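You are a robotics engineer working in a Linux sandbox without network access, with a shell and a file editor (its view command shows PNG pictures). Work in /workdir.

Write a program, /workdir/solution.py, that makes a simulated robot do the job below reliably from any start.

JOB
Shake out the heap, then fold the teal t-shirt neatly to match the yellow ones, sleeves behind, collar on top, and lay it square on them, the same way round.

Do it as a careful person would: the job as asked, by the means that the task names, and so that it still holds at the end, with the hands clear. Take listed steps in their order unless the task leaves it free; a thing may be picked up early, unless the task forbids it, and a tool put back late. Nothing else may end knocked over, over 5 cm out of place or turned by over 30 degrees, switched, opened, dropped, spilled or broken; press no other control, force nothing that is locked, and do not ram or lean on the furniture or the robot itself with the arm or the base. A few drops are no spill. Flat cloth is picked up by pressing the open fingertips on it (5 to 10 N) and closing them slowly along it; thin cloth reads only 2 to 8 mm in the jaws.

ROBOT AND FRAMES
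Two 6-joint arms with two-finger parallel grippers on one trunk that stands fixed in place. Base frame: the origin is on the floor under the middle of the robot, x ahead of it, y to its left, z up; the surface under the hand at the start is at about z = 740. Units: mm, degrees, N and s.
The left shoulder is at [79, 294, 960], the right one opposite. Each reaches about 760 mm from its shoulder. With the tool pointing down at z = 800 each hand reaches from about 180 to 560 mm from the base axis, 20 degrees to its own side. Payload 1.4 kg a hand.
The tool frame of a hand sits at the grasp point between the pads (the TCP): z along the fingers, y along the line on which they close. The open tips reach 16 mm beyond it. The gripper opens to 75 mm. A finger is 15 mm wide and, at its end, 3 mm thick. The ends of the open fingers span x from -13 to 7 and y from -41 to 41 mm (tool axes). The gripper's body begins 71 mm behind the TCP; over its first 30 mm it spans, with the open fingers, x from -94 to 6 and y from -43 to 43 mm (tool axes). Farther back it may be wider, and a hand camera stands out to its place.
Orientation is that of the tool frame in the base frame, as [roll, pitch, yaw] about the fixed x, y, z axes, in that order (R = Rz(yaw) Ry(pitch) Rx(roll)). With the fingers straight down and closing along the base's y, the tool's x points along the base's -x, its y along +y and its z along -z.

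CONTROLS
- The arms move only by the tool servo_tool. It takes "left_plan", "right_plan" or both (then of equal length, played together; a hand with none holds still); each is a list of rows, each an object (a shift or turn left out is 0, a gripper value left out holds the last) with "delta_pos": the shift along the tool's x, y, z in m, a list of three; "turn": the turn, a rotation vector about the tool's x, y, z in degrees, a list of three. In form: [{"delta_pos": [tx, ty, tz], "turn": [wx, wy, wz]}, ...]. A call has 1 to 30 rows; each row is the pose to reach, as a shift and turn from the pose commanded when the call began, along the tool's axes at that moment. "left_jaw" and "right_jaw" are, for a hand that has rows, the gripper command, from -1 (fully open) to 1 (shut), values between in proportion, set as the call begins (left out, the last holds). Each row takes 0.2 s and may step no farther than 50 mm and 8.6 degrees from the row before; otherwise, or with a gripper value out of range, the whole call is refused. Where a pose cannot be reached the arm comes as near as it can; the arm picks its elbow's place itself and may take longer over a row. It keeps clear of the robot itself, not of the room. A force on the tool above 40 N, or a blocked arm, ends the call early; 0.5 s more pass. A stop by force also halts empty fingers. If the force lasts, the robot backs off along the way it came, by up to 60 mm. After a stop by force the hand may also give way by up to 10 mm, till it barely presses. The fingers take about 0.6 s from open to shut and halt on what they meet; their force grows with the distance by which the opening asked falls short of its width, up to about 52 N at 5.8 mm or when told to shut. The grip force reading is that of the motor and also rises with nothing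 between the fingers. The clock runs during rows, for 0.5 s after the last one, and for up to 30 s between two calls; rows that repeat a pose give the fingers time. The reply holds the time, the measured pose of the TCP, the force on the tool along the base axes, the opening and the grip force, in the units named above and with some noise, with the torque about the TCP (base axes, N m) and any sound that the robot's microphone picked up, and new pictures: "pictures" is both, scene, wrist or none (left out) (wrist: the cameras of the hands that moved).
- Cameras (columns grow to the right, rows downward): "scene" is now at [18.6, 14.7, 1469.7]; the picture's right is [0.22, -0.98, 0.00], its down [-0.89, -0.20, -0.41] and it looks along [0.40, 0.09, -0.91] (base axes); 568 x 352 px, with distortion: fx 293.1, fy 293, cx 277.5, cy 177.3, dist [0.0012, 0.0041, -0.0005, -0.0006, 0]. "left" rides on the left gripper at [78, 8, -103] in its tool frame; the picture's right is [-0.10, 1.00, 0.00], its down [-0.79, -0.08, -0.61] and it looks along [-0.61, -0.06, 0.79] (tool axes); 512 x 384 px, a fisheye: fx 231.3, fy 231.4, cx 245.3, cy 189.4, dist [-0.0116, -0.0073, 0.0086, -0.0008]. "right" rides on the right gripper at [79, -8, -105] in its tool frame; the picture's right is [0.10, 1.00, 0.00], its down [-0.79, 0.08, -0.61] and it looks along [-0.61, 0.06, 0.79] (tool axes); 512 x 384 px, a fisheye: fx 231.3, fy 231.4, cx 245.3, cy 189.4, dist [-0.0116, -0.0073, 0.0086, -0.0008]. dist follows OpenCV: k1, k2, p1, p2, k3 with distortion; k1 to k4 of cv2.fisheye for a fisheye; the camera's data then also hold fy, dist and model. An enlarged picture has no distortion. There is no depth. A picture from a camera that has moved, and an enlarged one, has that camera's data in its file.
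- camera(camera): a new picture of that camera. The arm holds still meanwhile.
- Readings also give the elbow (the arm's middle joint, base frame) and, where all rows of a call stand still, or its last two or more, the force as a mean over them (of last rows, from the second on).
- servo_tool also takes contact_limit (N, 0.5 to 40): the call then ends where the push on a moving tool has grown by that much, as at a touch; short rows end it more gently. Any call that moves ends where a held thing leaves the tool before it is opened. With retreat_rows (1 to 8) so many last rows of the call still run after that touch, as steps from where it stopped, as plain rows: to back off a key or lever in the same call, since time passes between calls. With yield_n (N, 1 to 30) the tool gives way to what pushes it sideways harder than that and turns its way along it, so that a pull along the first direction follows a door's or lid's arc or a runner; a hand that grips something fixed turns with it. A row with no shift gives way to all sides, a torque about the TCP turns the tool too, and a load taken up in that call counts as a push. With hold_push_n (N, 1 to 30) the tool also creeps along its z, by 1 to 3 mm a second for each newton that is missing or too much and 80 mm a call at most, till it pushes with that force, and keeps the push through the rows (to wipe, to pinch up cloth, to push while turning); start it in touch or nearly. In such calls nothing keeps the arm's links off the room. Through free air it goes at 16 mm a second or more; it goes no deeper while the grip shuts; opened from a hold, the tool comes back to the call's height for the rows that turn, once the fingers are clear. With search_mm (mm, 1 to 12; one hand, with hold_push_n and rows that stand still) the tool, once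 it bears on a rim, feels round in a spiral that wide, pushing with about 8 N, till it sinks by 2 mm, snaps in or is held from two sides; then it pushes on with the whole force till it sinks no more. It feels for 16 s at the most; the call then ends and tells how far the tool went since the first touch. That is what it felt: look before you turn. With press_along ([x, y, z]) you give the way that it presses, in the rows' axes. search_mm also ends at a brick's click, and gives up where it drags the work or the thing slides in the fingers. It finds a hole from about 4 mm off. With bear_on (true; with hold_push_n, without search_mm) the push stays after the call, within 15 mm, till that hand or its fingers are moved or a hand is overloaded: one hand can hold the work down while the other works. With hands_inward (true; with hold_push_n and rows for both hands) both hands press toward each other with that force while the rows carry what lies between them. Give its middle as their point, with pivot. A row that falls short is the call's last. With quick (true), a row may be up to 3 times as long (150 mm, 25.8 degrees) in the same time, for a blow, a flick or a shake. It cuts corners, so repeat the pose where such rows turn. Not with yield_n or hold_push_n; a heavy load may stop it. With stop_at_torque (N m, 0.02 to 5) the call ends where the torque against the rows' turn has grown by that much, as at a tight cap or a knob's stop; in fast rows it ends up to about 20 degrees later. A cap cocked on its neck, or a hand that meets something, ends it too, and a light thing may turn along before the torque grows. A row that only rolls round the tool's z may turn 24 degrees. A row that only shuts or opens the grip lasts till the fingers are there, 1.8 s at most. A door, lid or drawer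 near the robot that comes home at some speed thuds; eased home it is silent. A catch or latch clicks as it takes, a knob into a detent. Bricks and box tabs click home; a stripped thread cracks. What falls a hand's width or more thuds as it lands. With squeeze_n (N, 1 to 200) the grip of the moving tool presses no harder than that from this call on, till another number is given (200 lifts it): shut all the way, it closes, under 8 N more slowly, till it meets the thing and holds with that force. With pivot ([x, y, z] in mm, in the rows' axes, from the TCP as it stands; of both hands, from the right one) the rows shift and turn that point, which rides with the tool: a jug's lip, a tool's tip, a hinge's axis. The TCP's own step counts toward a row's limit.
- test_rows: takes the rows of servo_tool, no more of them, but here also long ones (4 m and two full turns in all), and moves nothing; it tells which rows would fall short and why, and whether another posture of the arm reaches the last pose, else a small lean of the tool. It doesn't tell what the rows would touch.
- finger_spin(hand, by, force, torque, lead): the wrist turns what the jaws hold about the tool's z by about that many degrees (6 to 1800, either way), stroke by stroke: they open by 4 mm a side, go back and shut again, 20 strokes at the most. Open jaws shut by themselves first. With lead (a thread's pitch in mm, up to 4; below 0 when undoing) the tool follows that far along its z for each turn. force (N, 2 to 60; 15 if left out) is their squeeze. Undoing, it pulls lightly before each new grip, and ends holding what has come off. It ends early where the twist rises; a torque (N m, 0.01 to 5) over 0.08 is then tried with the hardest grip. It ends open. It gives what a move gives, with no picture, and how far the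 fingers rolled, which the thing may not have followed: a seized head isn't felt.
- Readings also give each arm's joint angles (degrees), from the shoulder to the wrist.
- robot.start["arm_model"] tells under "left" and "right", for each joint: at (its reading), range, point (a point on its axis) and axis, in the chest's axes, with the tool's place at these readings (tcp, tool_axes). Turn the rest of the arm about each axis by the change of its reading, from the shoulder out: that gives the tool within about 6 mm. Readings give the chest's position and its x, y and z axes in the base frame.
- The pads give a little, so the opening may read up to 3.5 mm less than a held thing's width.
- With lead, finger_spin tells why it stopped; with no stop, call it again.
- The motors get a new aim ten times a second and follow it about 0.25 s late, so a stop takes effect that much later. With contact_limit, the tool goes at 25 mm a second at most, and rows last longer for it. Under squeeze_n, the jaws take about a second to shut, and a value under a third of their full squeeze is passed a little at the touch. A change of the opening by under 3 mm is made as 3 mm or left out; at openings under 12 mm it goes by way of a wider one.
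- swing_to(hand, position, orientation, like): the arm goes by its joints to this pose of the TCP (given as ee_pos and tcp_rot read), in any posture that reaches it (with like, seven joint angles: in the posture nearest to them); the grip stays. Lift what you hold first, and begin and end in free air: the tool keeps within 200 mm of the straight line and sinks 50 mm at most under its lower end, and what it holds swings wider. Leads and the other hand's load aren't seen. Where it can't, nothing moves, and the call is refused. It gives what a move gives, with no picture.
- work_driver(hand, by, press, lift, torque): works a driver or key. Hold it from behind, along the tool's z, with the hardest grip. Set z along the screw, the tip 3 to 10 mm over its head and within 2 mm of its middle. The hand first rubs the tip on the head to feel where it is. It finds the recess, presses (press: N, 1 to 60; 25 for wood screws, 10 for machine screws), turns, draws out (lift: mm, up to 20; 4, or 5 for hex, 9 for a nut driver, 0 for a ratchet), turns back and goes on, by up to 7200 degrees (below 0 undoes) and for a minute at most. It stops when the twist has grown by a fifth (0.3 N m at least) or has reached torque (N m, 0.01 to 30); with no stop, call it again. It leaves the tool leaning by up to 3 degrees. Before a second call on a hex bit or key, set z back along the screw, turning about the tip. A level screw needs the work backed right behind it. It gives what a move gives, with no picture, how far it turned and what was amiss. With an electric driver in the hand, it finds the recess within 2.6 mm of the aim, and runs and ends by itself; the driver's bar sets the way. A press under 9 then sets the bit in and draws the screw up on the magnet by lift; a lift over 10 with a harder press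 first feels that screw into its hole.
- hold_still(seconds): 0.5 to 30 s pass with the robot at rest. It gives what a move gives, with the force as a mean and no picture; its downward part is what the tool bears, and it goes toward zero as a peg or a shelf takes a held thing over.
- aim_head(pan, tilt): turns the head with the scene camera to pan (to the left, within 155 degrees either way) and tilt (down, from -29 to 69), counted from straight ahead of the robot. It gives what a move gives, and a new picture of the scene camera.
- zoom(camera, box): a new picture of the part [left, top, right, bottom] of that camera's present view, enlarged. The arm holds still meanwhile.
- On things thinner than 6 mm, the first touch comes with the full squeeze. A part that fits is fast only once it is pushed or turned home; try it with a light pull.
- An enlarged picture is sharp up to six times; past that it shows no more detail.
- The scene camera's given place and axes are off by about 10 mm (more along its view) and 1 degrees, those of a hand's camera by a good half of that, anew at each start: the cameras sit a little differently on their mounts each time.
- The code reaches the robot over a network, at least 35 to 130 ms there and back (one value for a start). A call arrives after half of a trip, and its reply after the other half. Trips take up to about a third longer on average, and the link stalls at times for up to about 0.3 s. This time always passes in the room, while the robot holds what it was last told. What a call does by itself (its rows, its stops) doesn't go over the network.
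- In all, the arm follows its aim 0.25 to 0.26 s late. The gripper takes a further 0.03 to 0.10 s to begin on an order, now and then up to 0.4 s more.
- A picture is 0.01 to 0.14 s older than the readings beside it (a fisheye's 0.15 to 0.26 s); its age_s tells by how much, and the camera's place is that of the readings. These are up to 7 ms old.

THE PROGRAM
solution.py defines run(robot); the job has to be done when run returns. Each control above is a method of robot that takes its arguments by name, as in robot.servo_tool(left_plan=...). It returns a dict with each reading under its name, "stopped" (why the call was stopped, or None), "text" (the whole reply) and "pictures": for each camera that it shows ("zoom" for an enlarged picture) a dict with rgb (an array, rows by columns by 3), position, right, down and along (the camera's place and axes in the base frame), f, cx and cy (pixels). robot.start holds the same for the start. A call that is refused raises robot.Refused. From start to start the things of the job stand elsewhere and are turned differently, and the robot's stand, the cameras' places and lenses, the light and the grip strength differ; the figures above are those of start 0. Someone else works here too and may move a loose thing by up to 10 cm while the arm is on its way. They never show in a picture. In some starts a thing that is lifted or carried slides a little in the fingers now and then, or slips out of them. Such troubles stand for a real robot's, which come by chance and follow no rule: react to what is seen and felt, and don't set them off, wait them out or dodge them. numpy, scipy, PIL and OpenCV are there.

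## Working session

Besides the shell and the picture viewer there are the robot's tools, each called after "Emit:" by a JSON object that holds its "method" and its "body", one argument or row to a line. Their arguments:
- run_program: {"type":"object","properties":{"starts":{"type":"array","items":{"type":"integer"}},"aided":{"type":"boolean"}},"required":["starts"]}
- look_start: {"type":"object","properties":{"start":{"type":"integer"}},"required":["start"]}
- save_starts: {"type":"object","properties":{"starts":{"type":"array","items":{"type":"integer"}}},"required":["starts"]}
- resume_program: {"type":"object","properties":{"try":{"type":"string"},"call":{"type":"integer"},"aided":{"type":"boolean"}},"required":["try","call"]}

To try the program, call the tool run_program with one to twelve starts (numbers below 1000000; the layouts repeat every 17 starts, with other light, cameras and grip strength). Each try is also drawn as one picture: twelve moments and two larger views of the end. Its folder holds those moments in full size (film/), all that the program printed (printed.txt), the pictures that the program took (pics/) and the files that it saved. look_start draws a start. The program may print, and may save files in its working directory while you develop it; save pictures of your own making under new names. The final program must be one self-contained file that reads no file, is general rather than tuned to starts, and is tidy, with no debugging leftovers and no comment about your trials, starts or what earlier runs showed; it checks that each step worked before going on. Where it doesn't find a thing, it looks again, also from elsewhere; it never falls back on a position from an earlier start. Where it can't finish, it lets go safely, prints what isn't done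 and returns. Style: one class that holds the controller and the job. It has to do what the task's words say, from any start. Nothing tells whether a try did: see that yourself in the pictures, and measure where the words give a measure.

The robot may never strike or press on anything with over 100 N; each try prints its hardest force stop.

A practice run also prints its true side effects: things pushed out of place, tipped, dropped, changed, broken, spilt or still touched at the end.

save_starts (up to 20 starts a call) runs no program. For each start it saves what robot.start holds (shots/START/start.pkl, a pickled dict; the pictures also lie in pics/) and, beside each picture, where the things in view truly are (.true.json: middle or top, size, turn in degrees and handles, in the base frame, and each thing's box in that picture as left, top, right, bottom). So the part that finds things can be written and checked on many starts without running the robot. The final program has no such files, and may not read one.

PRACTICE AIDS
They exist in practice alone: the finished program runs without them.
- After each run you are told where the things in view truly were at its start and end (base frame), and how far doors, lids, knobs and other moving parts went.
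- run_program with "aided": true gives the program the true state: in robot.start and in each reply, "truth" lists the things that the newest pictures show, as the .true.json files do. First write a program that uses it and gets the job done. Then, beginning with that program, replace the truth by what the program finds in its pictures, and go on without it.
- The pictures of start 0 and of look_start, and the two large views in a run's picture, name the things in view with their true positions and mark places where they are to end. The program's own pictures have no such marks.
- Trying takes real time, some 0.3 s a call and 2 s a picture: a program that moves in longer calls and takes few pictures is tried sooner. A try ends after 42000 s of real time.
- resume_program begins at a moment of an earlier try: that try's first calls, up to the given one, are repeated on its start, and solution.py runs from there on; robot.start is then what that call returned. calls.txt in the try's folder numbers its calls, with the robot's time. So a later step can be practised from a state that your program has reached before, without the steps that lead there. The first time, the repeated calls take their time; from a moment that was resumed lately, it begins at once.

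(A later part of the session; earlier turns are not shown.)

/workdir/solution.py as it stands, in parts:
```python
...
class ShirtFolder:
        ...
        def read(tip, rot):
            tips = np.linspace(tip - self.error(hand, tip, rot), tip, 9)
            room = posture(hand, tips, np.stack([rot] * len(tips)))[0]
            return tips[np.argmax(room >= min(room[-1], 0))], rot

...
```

View /workdir/m1.png

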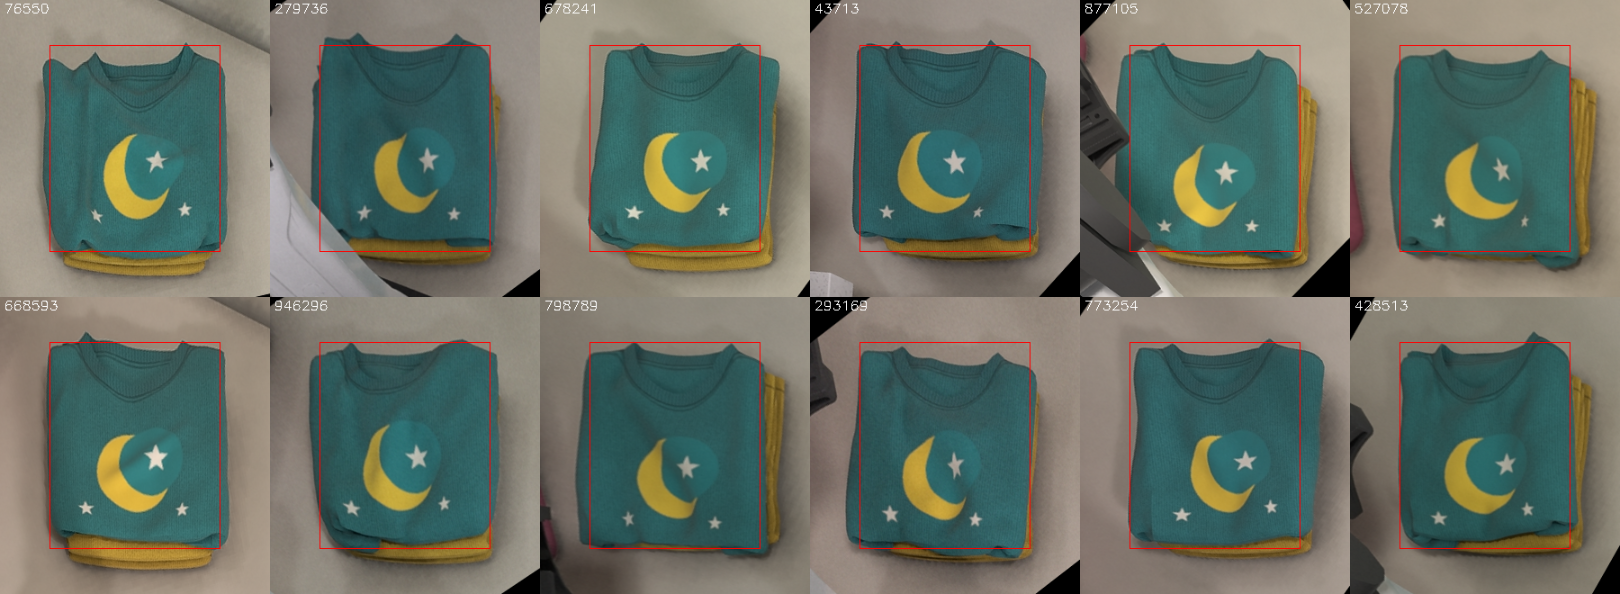

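View /workdir/m2.png

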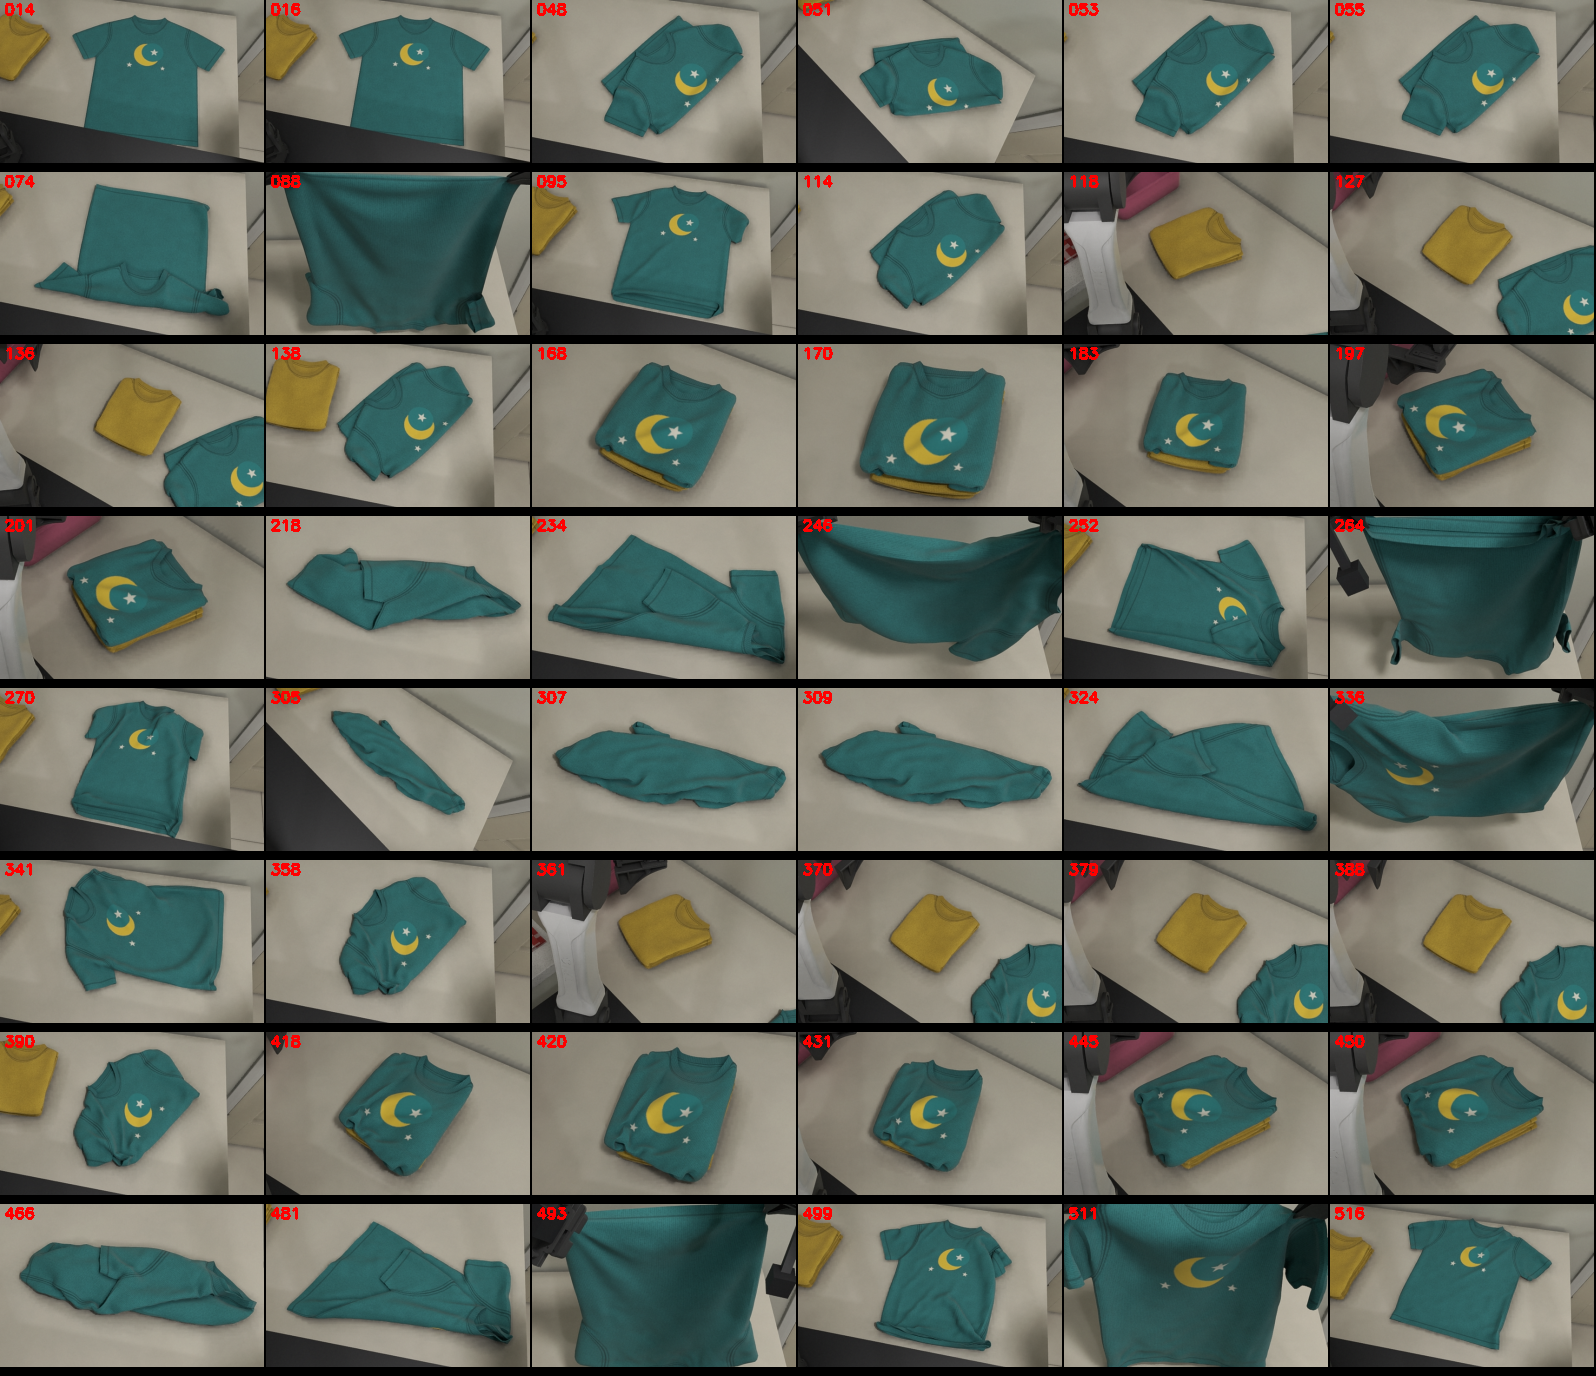

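```bash
cd /workdir && cmp solution.py solution_044.py && echo same && python3 -c "import ast,sys; t=ast.parse(open('solution.py').read()); print([ (type(n).__name__, getattr(n,'name',None)) for n in t.body if isinstance(n,(ast.ClassDef,ast.FunctionDef))])" && wc -l solution.py && grep -nE "open\(|imwrite|imread|truth|pickle|np\.load|np\.save" solution.py; ls; ls -d */ | head -30
```

```text
same
[('FunctionDef', 'unit'), ('FunctionDef', 'heading'), ('FunctionDef', 'length_of'), ('FunctionDef', 'wrap'), ('FunctionDef', 'axes_of'), ('FunctionDef', 'at'), ('FunctionDef', 'to_base'), ('FunctionDef', 'to_pattern'), ('FunctionDef', 'to_own'), ('FunctionDef', 'amiss'), ('FunctionDef', 'cramped'), ('FunctionDef', 'pushed'), ('FunctionDef', 'outside'), ('FunctionDef', 'along_outline'), ('FunctionDef', 'drape_from'), ('FunctionDef', 'orient'), ('FunctionDef', 'posture'), ('FunctionDef', 'jacobian'), ('FunctionDef', 'error_model'), ('FunctionDef', 'with_joints_turned'), ('FunctionDef', 'joint_turns'), ('FunctionDef', 'way'), ('FunctionDef', 'part'), ('FunctionDef', 'held_back'), ('FunctionDef', 'mounted'), ('FunctionDef', 'project'), ('FunctionDef', 'sample'), ('FunctionDef', 'fisheye_rays'), ('FunctionDef', 'teal'), ('FunctionDef', 'yellow'), ('FunctionDef', 'largest'), ('FunctionDef', 'area_of'), ('FunctionDef', 'rim_of'), ('FunctionDef', 'read_map'), ('ClassDef', 'ShirtFolder'), ('FunctionDef', 'run')]
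1503 solution.py
1120:    def lies_open(self, pose, leeway):
1146:                if found and share > 0.79 and self.lies_open(pose, 11 * openings):
__pycache__
dev
f
f_pre024
f_pre031
f_run019
f_run020
f_run022
f_run025
f_run029
f_run031
f_run033
f_run035
f_run041
f_run043
f_run044
m1.png
m2.png
pics
runs
shots
solution.py
solution_043.py
solution_044.py
start0
__pycache__/
dev/
f/
f_pre024/
f_pre031/
f_run019/
f_run020/
f_run022/
f_run025/
f_run029/
f_run031/
f_run033/
f_run035/
f_run041/
f_run043/
f_run044/
pics/
runs/
shots/
start0/
```

```bash
cd /workdir && cat dev/true_046.txt; ls -dtr */*046* 2>/dev/null | head -30
```

```text
76550 553 271 -76
279736 324 487 -69
678241 504 340 -110
43713 441 405 -97
877105 408 594 -78
527078 522 463 -114
668593 440 477 -58
946296 413 476 -75
798789 529 456 -119
293169 415 459 -78
773254 493 341 -110
428513 416 454 -102
runs/046_start293169
runs/046_start773254
runs/046_start43713
runs/046_start678241
runs/046_start798789
runs/046_start877105
runs/046_start527078
runs/046_start668593
runs/046_start279736
runs/046_start946296
runs/046_start76550
runs/046_start428513
dev/true_046.txt
```

View /workdir/m1.png

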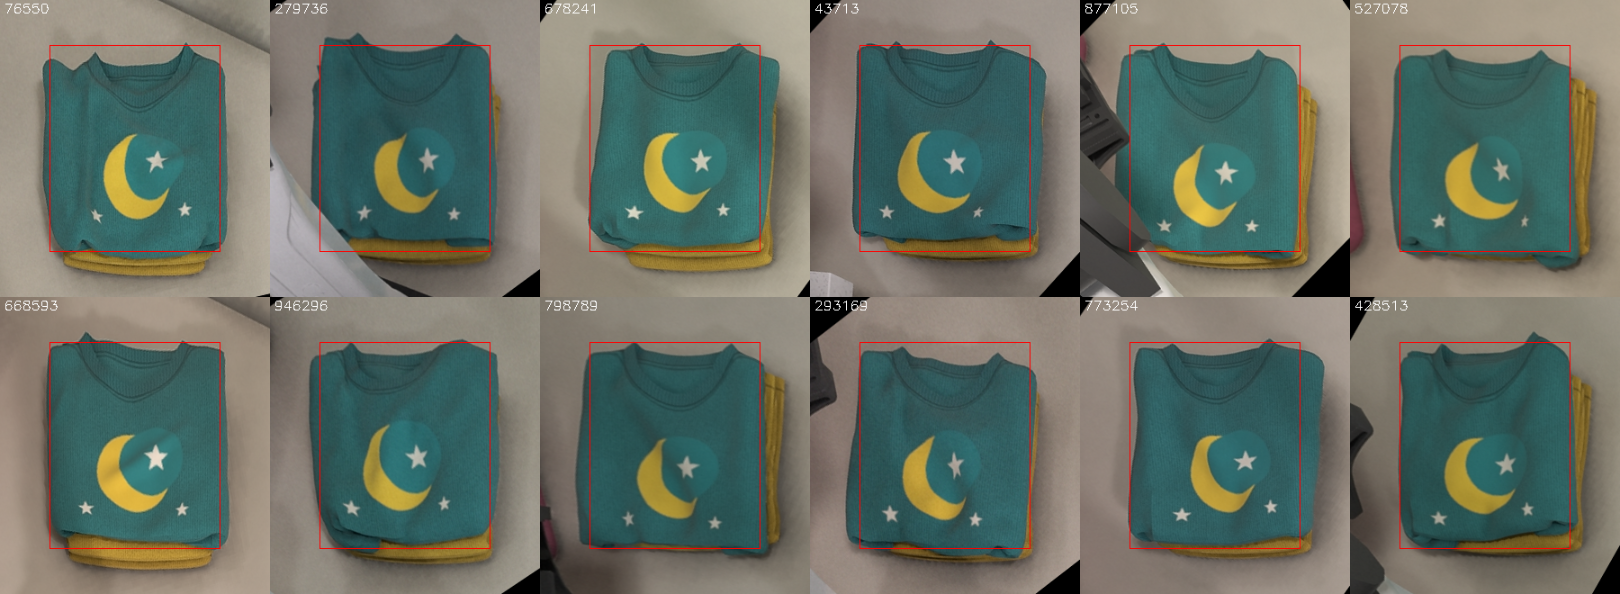

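```bash
cd /workdir && for d in runs/044_* runs/045_* runs/046_*; do s=${d##*start}; echo "$d layout $((s%17))"; done | sort -k3 -n; echo; cat dev/final.py; echo; for s in 678241 773254; do echo "== $s"; cat runs/046_start$s/printed.txt; ls runs/046_start$s; done
```

```text
runs/044_start6018 layout 0
runs/046_start668593 layout 0
runs/044_start6019 layout 1
runs/046_start279736 layout 1
runs/044_start6020 layout 2
runs/045_start111216 layout 2
runs/044_start6021 layout 3
runs/045_start168167 layout 3
runs/044_start6022 layout 4
runs/046_start293169 layout 4
runs/044_start6023 layout 5
runs/044_start6024 layout 6
runs/046_start43713 layout 6
runs/045_start115063 layout 7
runs/046_start877105 layout 7
runs/045_start893664 layout 8
runs/046_start946296 layout 8
runs/046_start678241 layout 9
runs/046_start773254 layout 9
runs/046_start527078 layout 10
runs/046_start798789 layout 10
runs/045_start507750 layout 11
runs/046_start428513 layout 11
runs/044_start6013 layout 12
runs/045_start217629 layout 12
runs/044_start6014 layout 13
runs/045_start694225 layout 13
runs/044_start6015 layout 14
runs/045_start711957 layout 14
runs/044_start6016 layout 15
runs/045_start348226 layout 15
runs/044_start6017 layout 16
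runs/045_start540259 layout 16
runs/045_start580532 layout 16
runs/045_start905844 layout 16
runs/046_start76550 layout 16

"""python3 dev/final.py RUN  (reads dev/true_RUN.txt: start x y turned of the top yellow shirt at the end)"""
import sys,glob,json,os,pickle
exec(open('/workdir/solution_043.py').read())
np.set_printoptions(suppress=True,precision=0)
def load(fn):
    j=json.load(open(fn[:-3]+'json')); d={k:(np.array(v) if isinstance(v,list) else v) for k,v in j.items()}
    d['rgb']=cv2.imread(fn)[...,::-1].copy(); return d
run_=sys.argv[1]; ims=[]
for line in open('/workdir/dev/true_%s.txt'%run_):
    s,x,y,t=map(float,line.split()); s=int(s); pile=np.array([x,y,t+90]); d='/workdir/runs/%s_start%d'%(run_,s)
    class Rb: start=pickle.load(open('/workdir/shots/0/start.pkl','rb'))
    c=ShirtFolder(Rb()); pics=[load(f) for f in sorted(glob.glob(d+'/pics/*_scene.png'))[1:7]]
    c.robot.aim_head=lambda **k:{'pictures':{'scene':pics.pop(0)}}; c.calibrate_head()
    z=sorted(glob.glob(d+'/pics/*zoom.png'),key=lambda f:int(os.path.basename(f).split('_')[0]))[-1]
    view=mounted(load(z),c.mounts['scene'])
    a,b=np.meshgrid(np.arange(165,-165,-1.),np.arange(150,-150,-1.),indexing='ij')
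    rgb=sample(view,at(np.dstack([a,b])@axes_of(pile[2]).T+pile[:2],52)); m=ndimage.binary_fill_holes(largest(teal(rgb)))
    col=[(a[:,j][m[:,j]].min(),a[:,j][m[:,j]].max()) for j in range(75,226) if m[:,j].any()]
    row=[(b[i][m[i]].min(),b[i][m[i]].max()) for i in range(80,260) if m[i].any()]
    print(s,'median edges near/far',np.median(col,0),'right/left',np.median(row,0),'extremes',np.array([a[m].min(),a[m].max(),b[m].min(),b[m].max()]))
    im=np.ascontiguousarray(rgb[...,::-1]); cv2.rectangle(im,(55,50),(244,279),(0,0,255),1); cv2.putText(im,str(s),(4,14),0,0.5,(255,255,255),1); ims.append(cv2.resize(im,(270,297)))
while len(ims)%6: ims.append(ims[0]*0)
cv2.imwrite('/workdir/m1.png',np.vstack([np.hstack(ims[i:i+6]) for i in range(0,len(ims),6)]))

== 678241
Trouble: stopped in row 5 (left hand): the force on the tool passed its limit at 40 N (the readings are from after the stop); the commanded pose is now the measured one
The t-shirt lies folded on the pile.
calls.txt
film
film.png
pics
printed.txt
solution.py
== 773254
The t-shirt lies folded on the pile.
calls.txt
film
film.png
pics
printed.txt
solution.py
```

```bash
cd /workdir && python3 dev/final.py 046
```

```text
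76550 median edges near/far [-117.   93.] right/left [-99.  99.] extremes [-120.  115. -100.  101.]
279736 median edges near/far [-100.  113.] right/left [-97. 100.] extremes [-107.  126. -100.  103.]
678241 median edges near/far [-105.  106.] right/left [-105.   86.] extremes [-109.  115. -114.   95.]
43713 median edges near/far [-99. 108.] right/left [-105.   99.] extremes [-103.  118. -110.  101.]
877105 median edges near/far [-114.   97.] right/left [-90. 104.] extremes [-121.  115.  -90.  107.]
527078 median edges near/far [-116.   95.] right/left [-96.  99.] extremes [-130.  107. -101.  102.]
668593 median edges near/far [-103.  107.] right/left [-99.  94.] extremes [-114.  123. -102.   96.]
946296 median edges near/far [-107.  101.] right/left [-101.  102.] extremes [-117.  115. -102.  105.]
798789 median edges near/far [-109.  102.] right/left [-98. 103.] extremes [-120.  112. -101.  107.]
293169 median edges near/far [-119.   91.] right/left [-94. 101.] extremes [-123.  106.  -99.  108.]
773254 median edges near/far [-107.  104.] right/left [-113.   88.] extremes [-109.  115. -119.   94.]
428513 median edges near/far [-104.  101.] right/left [-97.  93.] extremes [-114.  123. -101.   94.]
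```

```bash
cd /workdir && cat dev/zooms.py; ls runs/046_start773254/pics | grep png | sort -n | tr '\n' ' '; echo; ls runs/046_start678241/pics | grep png | sort -n | tr '\n' ' '; echo; ls f; cat f/mk.sh; ls dev
```

```text
import sys,glob,cv2,os,numpy as np
fs=sorted(glob.glob('/workdir/runs/%s/pics/*zoom.png'%sys.argv[1]))[int(sys.argv[2]):int(sys.argv[3])]
ims=[]
for f in fs:
    im=cv2.imread(f); k=min(264/im.shape[1],170/im.shape[0]); im=cv2.resize(im,None,fx=k,fy=k,interpolation=cv2.INTER_AREA); o=np.zeros((172,266,3),np.uint8); o[:im.shape[0],:im.shape[1]]=im
    cv2.putText(o,os.path.basename(f)[:3],(4,14),0,0.5,(0,0,255),2); ims.append(o)
while len(ims)%6: ims.append(ims[0]*0)
cv2.imwrite('/workdir/m2.png',np.vstack([np.hstack(ims[i:i+6]) for i in range(0,len(ims),6)]))
000_left.png 000_right.png 000_scene.png 002_left.png 003_right.png 005_scene.png 006_scene.png 007_scene.png 008_scene.png 009_scene.png 010_zoom.png 011_scene.png 012_zoom.png 013_scene.png 014_zoom.png 015_left.png 015_right.png 015_scene.png 034_scene.png 035_zoom.png 036_scene.png 037_scene.png 038_zoom.png 039_scene.png 046_scene.png 047_scene.png 048_zoom.png 049_scene.png 050_zoom.png 051_left.png 051_right.png 051_scene.png 082_scene.png 083_zoom.png 094_scene.png 095_zoom.png 106_scene.png 107_scene.png 108_zoom.png 
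000_left.png 000_right.png 000_scene.png 002_left.png 003_right.png 005_scene.png 006_scene.png 007_scene.png 008_scene.png 009_scene.png 010_zoom.png 011_scene.png 012_zoom.png 013_scene.png 014_zoom.png 015_left.png 015_right.png 015_scene.png 034_scene.png 035_zoom.png 036_scene.png 037_scene.png 038_zoom.png 039_scene.png 046_scene.png 047_scene.png 048_zoom.png 049_scene.png 050_zoom.png 051_left.png 051_right.png 051_scene.png 084_scene.png 085_zoom.png 105_scene.png 106_zoom.png 117_scene.png 118_scene.png 119_zoom.png 
a_base.py
b_motion.py
c_see.py
d_cloth.py
e_pile.py
ed.py
edges.py
g_job.py
jo.py
judge.py
mk.sh
mkids.py
none.py
o1.py
o10.py
o11.py
o12.py
o13.py
o14.py
o15.py
o16.py
o17.py
o18.py
o19.py
o2.py
o20.py
o21.py
o22.py
o23.py
o24.py
o25.py
o26.py
o27.py
o28.py
o29.py
o3.py
o30.py
o31.py
o32.py
o33.py
o34.py
o35.py
o36.py
o37.py
o4.py
o5.py
o6.py
o7.py
o8.py
o9.py
off.py
p1.py
p10.py
p11.py
p12.py
p13.py
p14.py
p15.py
p16.py
p17.py
p18.py
p19.py
p2.py
p20.py
p21.py
p22.py
p23.py
p24.py
p25.py
p3.py
p4.py
p5.py
p6.py
p7.py
p8.py
p9.py
piles.pkl
skew.npy
skew_old.npy
tail.py
x19.py
x20.py
x21.py
x22.py
x23.py
x25.py
x26.py
x27.py
x29.py
x30.py
x31.py
x33.py
x34.py
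x35.py
x36.py
#!/bin/bash
# ./mk.sh            -> final program;   ./mk.sh exp.py -> with the development tail
cd /workdir/f
cat a_base.py b_motion.py c_see.py d_cloth.py e_pile.py g_job.py > ../solution.py
if [ -n "$1" ]; then cat tail.py ../dev/x_ids.py "$@" >> ../solution.py; fi
python3 -m py_compile ../solution.py; wc -l ../solution.py
a1.py
a2.py
build.sh
cal1.py
cal2.py
calib_true.pkl
col.py
cyc.py
e1.py
e2.py
e3.py
final.py
flat_mean.png
hem.py
hem2.py
kin.py
laid.py
lay.sh
len.py
lib0.py
lib1.py
mk.sh
mont.py
nl.py
o1.py
o2.py
o3.py
o4.py
o5.py
o6.py
o7.py
o8.py
o9.py
off.py
p_ctl.py
p_geom.py
p_hand.py
p_op.py
p_pile.py
p_plan.py
p_see.py
p_see2.py
p_shape.py
p_vis.py
press.py
pushes.py
s1.py
show.py
slabs.py
slips.py
solution_run018.py
t.py
true_043.txt
true_044.txt
true_045.txt
true_046.txt
v1.py
v2.py
v3.py
v4.py
v5.py
v6.py
v7.py
v8.py
v9.py
var.py
vis.py
x_b1.py
x_b2.py
x_base.py
x_dbg.py
x_e4.py
x_e5.py
x_e6.py
x_e7.py
x_ids.py
x_j1.py
x_j2.py
x_k1.py
x_k2.py
x_k3.py
x_run.py
x_top.py
zooms.py
```

```bash
cd /workdir && sed -n 1,420p solution.py
```

```text
"""Shake out the teal t-shirt, fold it like the yellow ones and lay it on them.

Every fold is made by pinching the cloth at the crease, letting it hang and laying it down again.
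The shirt is first halved across the waist. The yellow pile is then slid to where both hands reach it,
the shirt is laid on it with both sides tucked under, and the pile is pushed back to its place.
Lengths are in mm and angles in degrees.
"""
import re
from contextlib import suppress

import cv2
import numpy as np
from scipy import ndimage
from scipy.optimize import least_squares
from scipy.spatial.transform import Rotation

HANDS = ("left", "right")
SIDE = {"left": 1, "right": -1}
OTHER = {"left": "right", "right": "left"}
TABLE = 740.0
UP = np.array([0.0, 0.0, 1.0])
AHEAD = np.array([400.0, 80.0])

# The robot's own build: fingertip in the tool frame, base plate, arm links, balls that cover a hand.
TIP = np.array([-3.0, 0.0, 16.0])
SHOULDER = {hand: np.array([60.0, 300.0 * SIDE[hand], 960.0]) for hand in HANDS}
PLATE_BACK, PLATE_FRONT, PLATE_HALF, PLATE_TOP = -78.6, 163.6, 434.1, 856.5
UPPER_ARM, FOREARM, ELBOW_SET, WRIST_LINK = 264.0, 245.0, 60.0, 74.0
JOINT_GIVE = np.degrees(1 / np.array([80e3, 80e3, 80e3, 40e3, 30e3, 30e3]))  # per N mm
JOINT_PLAY = np.array([0.7, 0.7, 0.7, 2.0, 2.0, 2.0])  # how far the joints may lie from their readings
JOINT_LAGS = np.array([[-0.3, -1.9, -1.4, -1.1, -0.75, -0.8], [0.2, 1.2, 0.9, 1.0, 0.75, 0.8]])  # by friction, each way
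HAND_BALLS = np.array(
    [[-44, 0, -115, 32], [78, 0, -103, 22], [44, 0, -116, 12], [0, -22, 0, 6], [0, 22, 0, 6],
     [-28, -25, -40, 12], [-28, 25, -40, 12]]
    + [[x, y, -88, 18] for x in (-76, -44, -12) for y in (-28, 28)], float)
RADII, FIRST_WRIST_BALL, CAMERA_BALL = np.r_[[42] * 3, [33] * 9, [36] * 2, HAND_BALLS[:, 3]], 12, 15
YAWS, TILTS, ROLLS = np.arange(-180, 180, 10.0), np.arange(-40, 66, 5.0), np.arange(-60, 61, 10.0)
SHORTFALL = r"(left|right) hand out of reach.*?row (\d+).*?short by ([\d.]+) mm and ([\d.]+) deg"

# The t-shirt's pattern: u runs from the hem to the collar, v across it.
HALF_PATTERN = np.array([[0, 166.5], [262.6, 166.6], [247.8, 203.9], [336.7, 259.9], [348.1, 250.5],
                         [400.2, 159.1], [437.5, 66.2], [449, 54.3], [437.9, 36.8], [432.6, 0]])
PATTERN = np.vstack([HALF_PATTERN, HALF_PATTERN[-2::-1] * [1, -1]])
PRINT = np.array([[279.6, 17.2], [300.7, -23.7], [245.0, 54.3], [243.0, -53.7]])  # the moon and the stars
MOON_AREA = 2200.0
MIDDLE, AREA = np.array([215.0, 0.0]), cv2.contourArea(PATTERN.astype(np.float32))
HEM_GRIP, WAIST_GRIP, SHOULDER_GRIP = np.array([[20.0, 147.0], [221.0, 150.0], [390.0, 135.0]])

# The outline of a folded t-shirt on the pile about its middle, and half its length and width.
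HALF_PILE = np.array([[-114, 70], [-100, 83], [0, 89], [75, 91], [86, 80], [89, 62], [98, 50], [90, 25], [88, 0.0]])
PILE = np.vstack([HALF_PILE, HALF_PILE[-2::-1] * [1, -1]])
PILE_HALF = np.array([114.5, 94.5])
CLOTH, PILE_HEIGHT, STACK_HEIGHT = 2.0, 42.0, 52.0  # heights of the open shirt, the pile, and the shirt's rim on it

# The outline (across, down) of the shirt when it hangs from one point.
CONE = np.array([[0, 0], [60, 150], [90, 300], [100, 450], [0, 555], [-100, 450], [-90, 300], [-60, 150]], float)
# The way of the grips over the pile: to its left, over its top, and how much of the twist and the lead is left.
TO_AND_FRO = [(118, 326, 1), (96, 276, 1), (-24, 215, 1), (-145, 173, 1), (-98, 151, 0.9), (-39, 121, 0.6),
              (11, 83, 0.3), (49, 39, 0.1), (71, 10, 0)]
TWIST, LAST_TWIST, LEAD = 17, 3, -17
STRETCH, SLOPE = 14, 5  # each grip pulls so far outward, and the far one is so much higher
OVERSHOOT = 0.33  # how far the cloth hangs out toward the higher grip, per mm of that slope
SIDE_CREASE, FAR_GRIP, SHOULDER_LINE = 96, 400, 427  # v of the side creases, u of the far grip and the far edge
PATS = np.array([[-93.0, -38.0], [-93.0, 38.0]])  # where on the pile the laid shirt is pressed down
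MOST_SLANT, MOST_BEND = 7, 0.33  # of a push: against the side that it bears on, and its turn per mm
THIN = 1.4  # jaws that read less than this are empty
MOST_LIFTS, LIFTS_TO_REFOLD, MOST_GOES = 32, 8, 10

# The grid on which the table is seen from above.
CELL = 1.5
MAP = np.stack(np.meshgrid(np.arange(100, 820, CELL), np.arange(-480, 800, CELL), indexing="ij"), -1)


def unit(angle):
    return np.stack([np.cos(np.radians(angle)), np.sin(np.radians(angle))], -1)


def heading(vector):
    return np.degrees(np.arctan2(vector[..., 1], vector[..., 0]))


def length_of(vector):
    return np.linalg.norm(vector, axis=-1)


def wrap(angle, period=360.0):
    return (angle + period / 2) % period - period / 2


def axes_of(angle):
    return np.stack([unit(angle), unit(angle + 90)], 1)


def at(xy, height):
    """The points that lie so high over the table."""
    xy = np.asarray(xy, float)
    return np.concatenate([xy, np.full((*xy.shape[:-1], 1), TABLE + height)], -1)


def to_base(pose, points):
    """Pattern coordinates to the base frame. A pose is the middle's x and y, the heading and two stretches (%)."""
    return (np.asarray(points, float) - MIDDLE) * (1 + pose[3:] / 100) @ axes_of(pose[2]).T + pose[:2]


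def to_pattern(pose, points):
    return to_own(pose, points) / (1 + pose[3:] / 100) + MIDDLE


def to_own(pose, points):
    return (np.asarray(points, float) - pose[:2]) @ axes_of(pose[2])


def amiss(pile, goal):
    """How far a pile's place and heading are from a goal, in one figure."""
    return np.hypot(length_of(pile[..., :2] - goal[:2]), 1.6 * wrap(pile[..., 2] - goal[2]))


def cramped(pile):
    """How far the robot's base plate reaches into the room that a t-shirt on the pile needs."""
    edge = PLATE_FRONT + 1j * (PLATE_HALF - np.arange(0, 200, 40))
    own = (edge - (pile[..., :2] @ [1, 1j])[..., None]) * np.exp(-1j * np.radians(pile[..., 2:]))
    return np.minimum(PILE_HALF[0] + 14 - np.abs(own.real), PILE_HALF[1] + 25 - np.abs(own.imag)).max(-1).clip(0)


def pushed(pile, push):
    """Where a push takes the pile. A push is its direction in the pile's axes, its slant, length and turn."""
    side, slant, length, turn = np.moveaxis(push, -1, 0)
    shift = unit(pile[..., 2] + side + slant + turn / 2) * length[..., None]
    return pile + np.stack(np.broadcast_arrays(shift[..., 0], shift[..., 1], turn), -1)


def outside(polygon, points):
    """How far points lie outside a clockwise polygon; below zero inside."""
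    edges = np.roll(polygon, -1, 0) - polygon
    offsets = points[:, None] - polygon
    share = np.clip((offsets * edges).sum(-1) / (edges * edges).sum(-1), 0, 1)
    distance = length_of(offsets - share[..., None] * edges).min(1)
    above = offsets[..., 1] > 0
    cross = edges[:, 0] * offsets[..., 1] - edges[:, 1] * offsets[..., 0]
    crossings = (above != np.roll(above, -1, 1)) & ((cross > 0) == above)
    return np.where(crossings.sum(1) % 2, -distance, distance)


def along_outline(polygon, spacing):
    ends = zip(polygon, np.roll(polygon, -1, 0))
    return np.vstack([np.linspace(a, b, max(round(length_of(b - a) / spacing), 1), endpoint=False) for a, b in ends])


def drape_from(grips):
    """The pattern's outline (across toward the first grip, down) as it hangs from two of its points."""
    own = (along_outline(PATTERN, 60) - grips.mean(0)) @ axes_of(heading(grips[0] - grips[1]))
    return own * [1, np.sign(own[:, 1].mean())]


def orient(yaw=0.0, tilt=0.0, roll=0.0):
    """Fingers down, their tips leaning by tilt toward yaw. Without roll they close level."""
    angles = np.stack(np.broadcast_arrays(yaw, -np.asarray(tilt, float), roll), -1)
    return Rotation.from_euler("ZYX", angles, degrees=True).as_matrix() @ np.diag([-1.0, 1.0, -1.0])


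def posture(hand, tip, rot):
    """For many hand orientations: the room left to the joints' ends, balls that cover the arm, the joints' axes."""
    tcp, x, z, base = tip - rot @ TIP, rot[..., 0], rot[..., 2], SHOULDER[hand]
    wrist = tcp - 44.0 * x - 166.3 * z
    out = (wrist - base) * [1, 1, 0] / length_of((wrist - base)[:, :2])[:, None]

    def link(angle):
        return out * np.sin(angle)[:, None] + UP * np.cos(angle)[:, None]

    pitch = np.arctan2((z * out).sum(1), z[:, 2]) % (2 * np.pi)
    fourth = wrist - WRIST_LINK * link(pitch)
    shoulder = base + 20.0 * out
    ahead, height = ((fourth - shoulder) * out).sum(1), fourth[:, 2] - base[2]
    span, fore = np.hypot(ahead, height), np.hypot(FOREARM, ELBOW_SET)
    bend = np.arccos(np.clip((span**2 - UPPER_ARM**2 - fore**2) / (2 * UPPER_ARM * fore), -1, 1))
    q2 = np.arctan2(ahead, height) - np.arctan2(fore * np.sin(bend), UPPER_ARM + fore * np.cos(bend))
    q3 = bend + np.arctan2(ELBOW_SET, FOREARM)
    level, under = np.cross(UP, out), link(pitch + np.pi / 2)
    q5 = np.arcsin(np.clip((z * level).sum(1), -1, 1))
    q6 = np.arctan2((np.cross(under, x) * z).sum(1), (under * x).sum(1))
    joints = np.degrees([q2, q3, pitch - q2 - q3, q5, q6])
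    room = np.min([(UPPER_ARM + fore - 7 - span) / 2, 100 - np.abs(joints[0] - 15), 172 - joints[1],
                   87 - np.abs(joints[2]), 82 - np.abs(joints[3]), 110 - np.abs(joints[4])], axis=0)
    elbow = shoulder + UPPER_ARM * link(q2)
    balls = [shoulder + (elbow - shoulder) * s for s in (0.6, 0.8, 1.0)]
    bracket = elbow + ELBOW_SET * link(q2 + q3 - np.pi / 2)
    balls += [bracket + (fourth - bracket) * s for s in (0.05, 0.25, 0.45)]
    balls += [elbow + (fourth - elbow) * s for s in np.linspace(0.16, 1, 6)]
    balls += [wrist, wrist - 60.0 * under]
    on_hand = tcp[:, None] + np.einsum("nij,kj->nki", rot, HAND_BALLS[:, :3])
    axes = [(base, UP), (shoulder, level), (elbow, level), (fourth, level), (wrist, under), (wrist, z)]
    return room, np.concatenate([np.stack(balls, 1), on_hand], 1), axes


def jacobian(hand, tip, rot):
    """How the fingertips shift and turn for one degree of each joint."""
    axes = posture(hand, tip, rot[None])[2]
    return np.stack([np.append(np.radians(np.cross(axis, tip - point)), axis) for point, axis in axes], 1)


def error_model(hand, tip, rot):
    """How the joints' offsets show in the fingertips' true pose; in their height the wrist's counts twice."""
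    model = jacobian(hand, tip, rot)
    model[2, 3] *= 2
    return model


def with_joints_turned(hand, pose, angles):
    motion = jacobian(hand, *pose) @ angles
    return pose[0] + motion[:3], Rotation.from_rotvec(motion[3:], degrees=True).as_matrix() @ pose[1]


def joint_turns(hand, start, end):
    """The turns of the joints that lead from one pose to another close by."""
    motion = np.r_[end[0] - start[0], Rotation.from_matrix(end[1] @ start[1].T).as_rotvec(degrees=True)]
    return np.linalg.lstsq(jacobian(hand, *start), motion, rcond=None)[0]


def way(tip, yaw, yaw_play=None, tilt=0.0, tilt_play=25.0, roll_play=25.0, period=180.0, roll=0.0):
    """A point of a fingertip's track, with the wished orientation and how far it may stray.

    yaw is the direction of the ridge of cloth between the fingers, either way round.
    """
    def wish(yaws, tilts, rolls):
        lean = roll * np.where(np.abs(yaws) < 90, 1, -1)
        cost = ((tilts - tilt) / tilt_play) ** 2 + ((rolls - lean) / roll_play) ** 2
        return cost if yaw_play is None else cost + (wrap(yaws, period) / yaw_play) ** 2

    return np.asarray(tip, float), yaw, wish


def part(poses, start, stop):
    return {hand: route[start:stop] for hand, route in poses.items()}


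def held_back(poses, start, end, length, angle):
    """Poses shifted and turned back by as much as a hand fell short on its way from start to end."""
    shift, turn = start[0] - end[0], Rotation.from_matrix(start[1] @ end[1].T).as_rotvec(degrees=True)
    share = min(np.hypot(length, 3 * angle) / (length_of(np.r_[shift, 3 * turn]) + 0.1), 1)
    back = Rotation.from_rotvec(share * turn, degrees=True).as_matrix()
    return [(tip + share * shift, back @ rot) for tip, rot in poses]


def mounted(picture, mount):
    """The picture with its camera's true place and axes; mount is the camera's error on its mount."""
    axes = np.stack([picture["right"], picture["down"], picture["along"]], 1)
    return picture | {"eye": picture["position"] + axes @ mount[3:],
                      "axes": axes @ Rotation.from_rotvec(mount[:3], degrees=True).as_matrix()}


def project(view, points):
    x, y, z = np.moveaxis((np.asarray(points, float) - view["eye"]) @ view["axes"], -1, 0)
    k = view.get("dist")
    if view.get("model") == "fisheye":
        r = np.hypot(x, y) + 1e-9
        t = np.arctan2(r, z)
        gain = t * np.polyval([k[3], k[2], k[1], k[0], 1], t * t) / r
        x, y = x * gain, y * gain
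    else:
        x, y = x / np.maximum(z, 1), y / np.maximum(z, 1)
        if k is not None:
            r = np.minimum(x * x + y * y, 4)
            gain = np.polyval([k[4], k[1], k[0], 1], r)
            x, y = (x * gain + 2 * k[2] * x * y + k[3] * (r + 2 * x * x),
                    y * gain + 2 * k[3] * x * y + k[2] * (r + 2 * y * y))
    return np.stack([view["f"] * x + view["cx"], view.get("fy", view["f"]) * y + view["cy"]], -1)


def sample(view, points):
    """The colours seen at a grid of points; black outside the picture."""
    pixels = project(view, points).astype(np.float32)
    return cv2.remap(view["rgb"], pixels[..., 0], pixels[..., 1], cv2.INTER_LINEAR)


def fisheye_rays(view, pixels):
    """The directions in which a hand's camera sees these pixels."""
    angles = np.linspace(0, 1.5, 150)
    flat = (pixels - np.array([view["cx"], view["cy"]])) / [view["f"], view["fy"]]
    radius = length_of(flat) + 1e-9
    angle = np.interp(radius, angles * np.polyval([*view["dist"][::-1], 1], angles**2), angles)
    return np.c_[flat * (np.sin(angle) / radius)[:, None], np.cos(angle)] @ view["axes"].T


def teal(rgb):
    colour = cv2.GaussianBlur(rgb.astype(np.float32), (0, 0), 0.7) + 4
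    return ((colour[..., 1] + colour[..., 2]) / 2 - colour[..., 0]) / colour.mean(-1) > 0.35


def yellow(rgb):
    red, green, blue = np.moveaxis(cv2.GaussianBlur(rgb.astype(np.float32), (0, 0), 0.7) + 4, -1, 0)
    return (green > 1.7 * blue) & (red > green) & (red < 1.7 * green) & (red > 40)


def largest(mask):
    count, labels, stats, _ = cv2.connectedComponentsWithStats(mask.astype(np.uint8))
    return labels == 1 + stats[1:, cv2.CC_STAT_AREA].argmax() if count > 1 else np.zeros(mask.shape, bool)


def area_of(cells):
    return cells.sum() * CELL**2


def rim_of(cells, hidden):
    """The points of a patch's outline on the map, but for those where it runs out of sight."""
    contours = cv2.findContours(cells.astype(np.uint8), cv2.RETR_EXTERNAL, cv2.CHAIN_APPROX_NONE)[0]
    rim = max(contours, key=len)[::3, 0, ::-1]
    return MAP[tuple(rim[~ndimage.binary_dilation(hidden, iterations=4)[tuple(rim.T)]].T)]


def read_map(values, points):
    cells = np.moveaxis((np.asarray(points) - MAP[0, 0]) / CELL, -1, 0)
    return ndimage.map_coordinates(values, cells, order=1, mode="nearest")


class ShirtFolder:
    """The controller and the job. A step that goes wrong raises RuntimeError, and the job takes it up anew."""

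    def __init__(self, robot):
        self.robot = robot
        self.reply = robot.start
        self.command = {hand: self.measured(hand) for hand in HANDS}
        self.adrift = set()  # hands whose last command was cut short
        self.holding = set()
        self.offsets = {hand: np.zeros(6) for hand in HANDS}  # where the joints are against their readings
        self.lags = JOINT_LAGS  # of the left arm, as last felt
        self.mounts = {camera: np.zeros(6) for camera in ("scene", *HANDS)}
        self.head = mounted(robot.start["pictures"]["scene"], self.mounts["scene"])
        self.table_axes, self.table_near, self.table_far, self.table_right = np.eye(2), 170.0, 620.0, -100.0
        self.rim_distance = None  # how far each cell of the map lay outside the cloth when it was last seen
        self.bare = self.hidden = None  # the cells that were then seen to be free of it, and those out of sight
        self.stack = None  # the outline of the t-shirt about the pile's middle, once it lies there
        self.pile = self.home = None  # the pile's x, y and heading, now and where it belongs
        self.let_go_at = np.zeros(2)
        self.lifts = 0
        self.faults = ["the t-shirt is not folded"]

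    # ------------------------------------------------------------------ motion

    def measured(self, hand):
        rot = Rotation.from_euler("xyz", self.reply[hand + "_tcp_rot"], degrees=True).as_matrix()
        return np.array(self.reply[hand + "_ee_pos"], float) + rot @ TIP, rot

    def error(self, hand, tip, rot):
        """How far the fingertips truly lie from where the arm reads them in this pose."""
        return error_model(hand, tip, rot)[:3] @ self.offsets[hand]

    def as_read(self, hand, poses):
        """True poses as the arm will read them, as far as its reach allows."""
        def read(tip, rot):
            tips = np.linspace(tip - self.error(hand, tip, rot), tip, 9)
            room = posture(hand, tips, np.stack([rot] * len(tips)))[0]
            return tips[np.argmax(room >= min(room[-1], 0))], rot

        return [read(*pose) for pose in poses]

    def give(self, hand, force):
        """The shift and turn that must be commanded beyond a touch for the soft arm to press down so hard."""
        model = jacobian(hand, *self.measured(hand))
        motion = model @ (JOINT_GIVE * np.degrees(model[2]) * -force)
        return motion[:3], Rotation.from_rotvec(motion[3:], degrees=True).as_matrix()

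    def rows(self, hand, poses):
        tip, rot = self.command[hand]
        return [{"delta_pos": (rot.T @ (p - r @ TIP - tip + rot @ TIP) / 1000).tolist(),
                 "turn": Rotation.from_matrix(rot.T @ r).as_rotvec(degrees=True).tolist()} for p, r in poses]

    def play(self, paths, opening=None, **options):
        """Send one pose a row; fails where an arm was stopped or fell well short."""
        done, count = 0, len(next(iter(paths.values())))
        while done < count:
            call, last = dict(options), min(done + 30, count)
            for hand, poses in paths.items():
                call[hand + "_plan"] = self.rows(hand, poses[done:last])
                if opening is not None:
                    call[hand + "_jaw"] = 1 - min(opening, 75) / 37.5
            self.reply = self.robot.servo_tool(**call)
            stopped, text = self.reply["stopped"], self.reply["text"]
            if stopped or "out of reach" in text:
                self.adrift.update(paths)
                short = re.findall(SHORTFALL, text)
                if stopped or not short or max(float(value) for found in short for value in found[2:]) > 30:
                    self.command.update({hand: self.measured(hand) for hand in paths})
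                    raise RuntimeError(stopped or "a hand could not reach its place")
                last = done + int(short[0][1])
                for hand, _, length, angle in short:
                    row = ([self.command[hand]] + paths[hand][done:last])[-2:]
                    paths = paths | {hand: held_back(paths[hand], *row, float(length), float(angle))}
            self.command.update({hand: poses[last - 1] for hand, poses in paths.items()})
            done = last

    def move(self, routes, step=46.0, rest=0, **options):
        """Take the hands together through their poses, in rows of at most step mm."""
        paths, last = {hand: [] for hand in routes}, {hand: self.command[hand] for hand in routes}
        for goals in zip(*routes.values()):
            goals = dict(zip(routes, goals))
            turns = {hand: Rotation.from_matrix(goals[hand][1] @ last[hand][1].T).as_rotvec() for hand in routes}
            count = 1
            for hand in routes:
                angle = length_of(turns[hand])
                reach = length_of(goals[hand][0] - last[hand][0]) + 16.5 * angle
                count = max(count, int(np.ceil(max(reach / step, np.degrees(angle) / 8.2))))
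            for hand in routes:
                tip, rot = last[hand]
                for share in np.arange(1, count + 1) / count:
                    turn = Rotation.from_rotvec(turns[hand] * share).as_matrix()
                    paths[hand].append((tip + (goals[hand][0] - tip) * share, turn @ rot))
            last = goals
        self.play({hand: paths[hand] + [last[hand]] * rest for hand in routes}, **options)

    def glide(self, goal):
        """Take the left fingertips exactly to a pose: each joint's command leads by the lag that friction causes."""
        start = self.measured("left")
        goal = goal[0] - self.error("left", *goal), with_joints_turned("left", goal, -self.offsets["left"])[1]
        forward = (1 + np.tanh(joint_turns("left", start, goal) / 0.3)) / 2
        lead = self.lags[0] * (1 - forward) + self.lags[1] * forward
        self.move({"left": [with_joints_turned("left", pose, lead) for pose in (start, goal)]}, step=12)
        if "left" in self.adrift:
            raise RuntimeError("the left hand fell short of its place")
        end = self.measured("left")
        felt = np.clip(joint_turns("left", end, self.command["left"]), JOINT_LAGS - 0.8, JOINT_LAGS + 0.8)
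```

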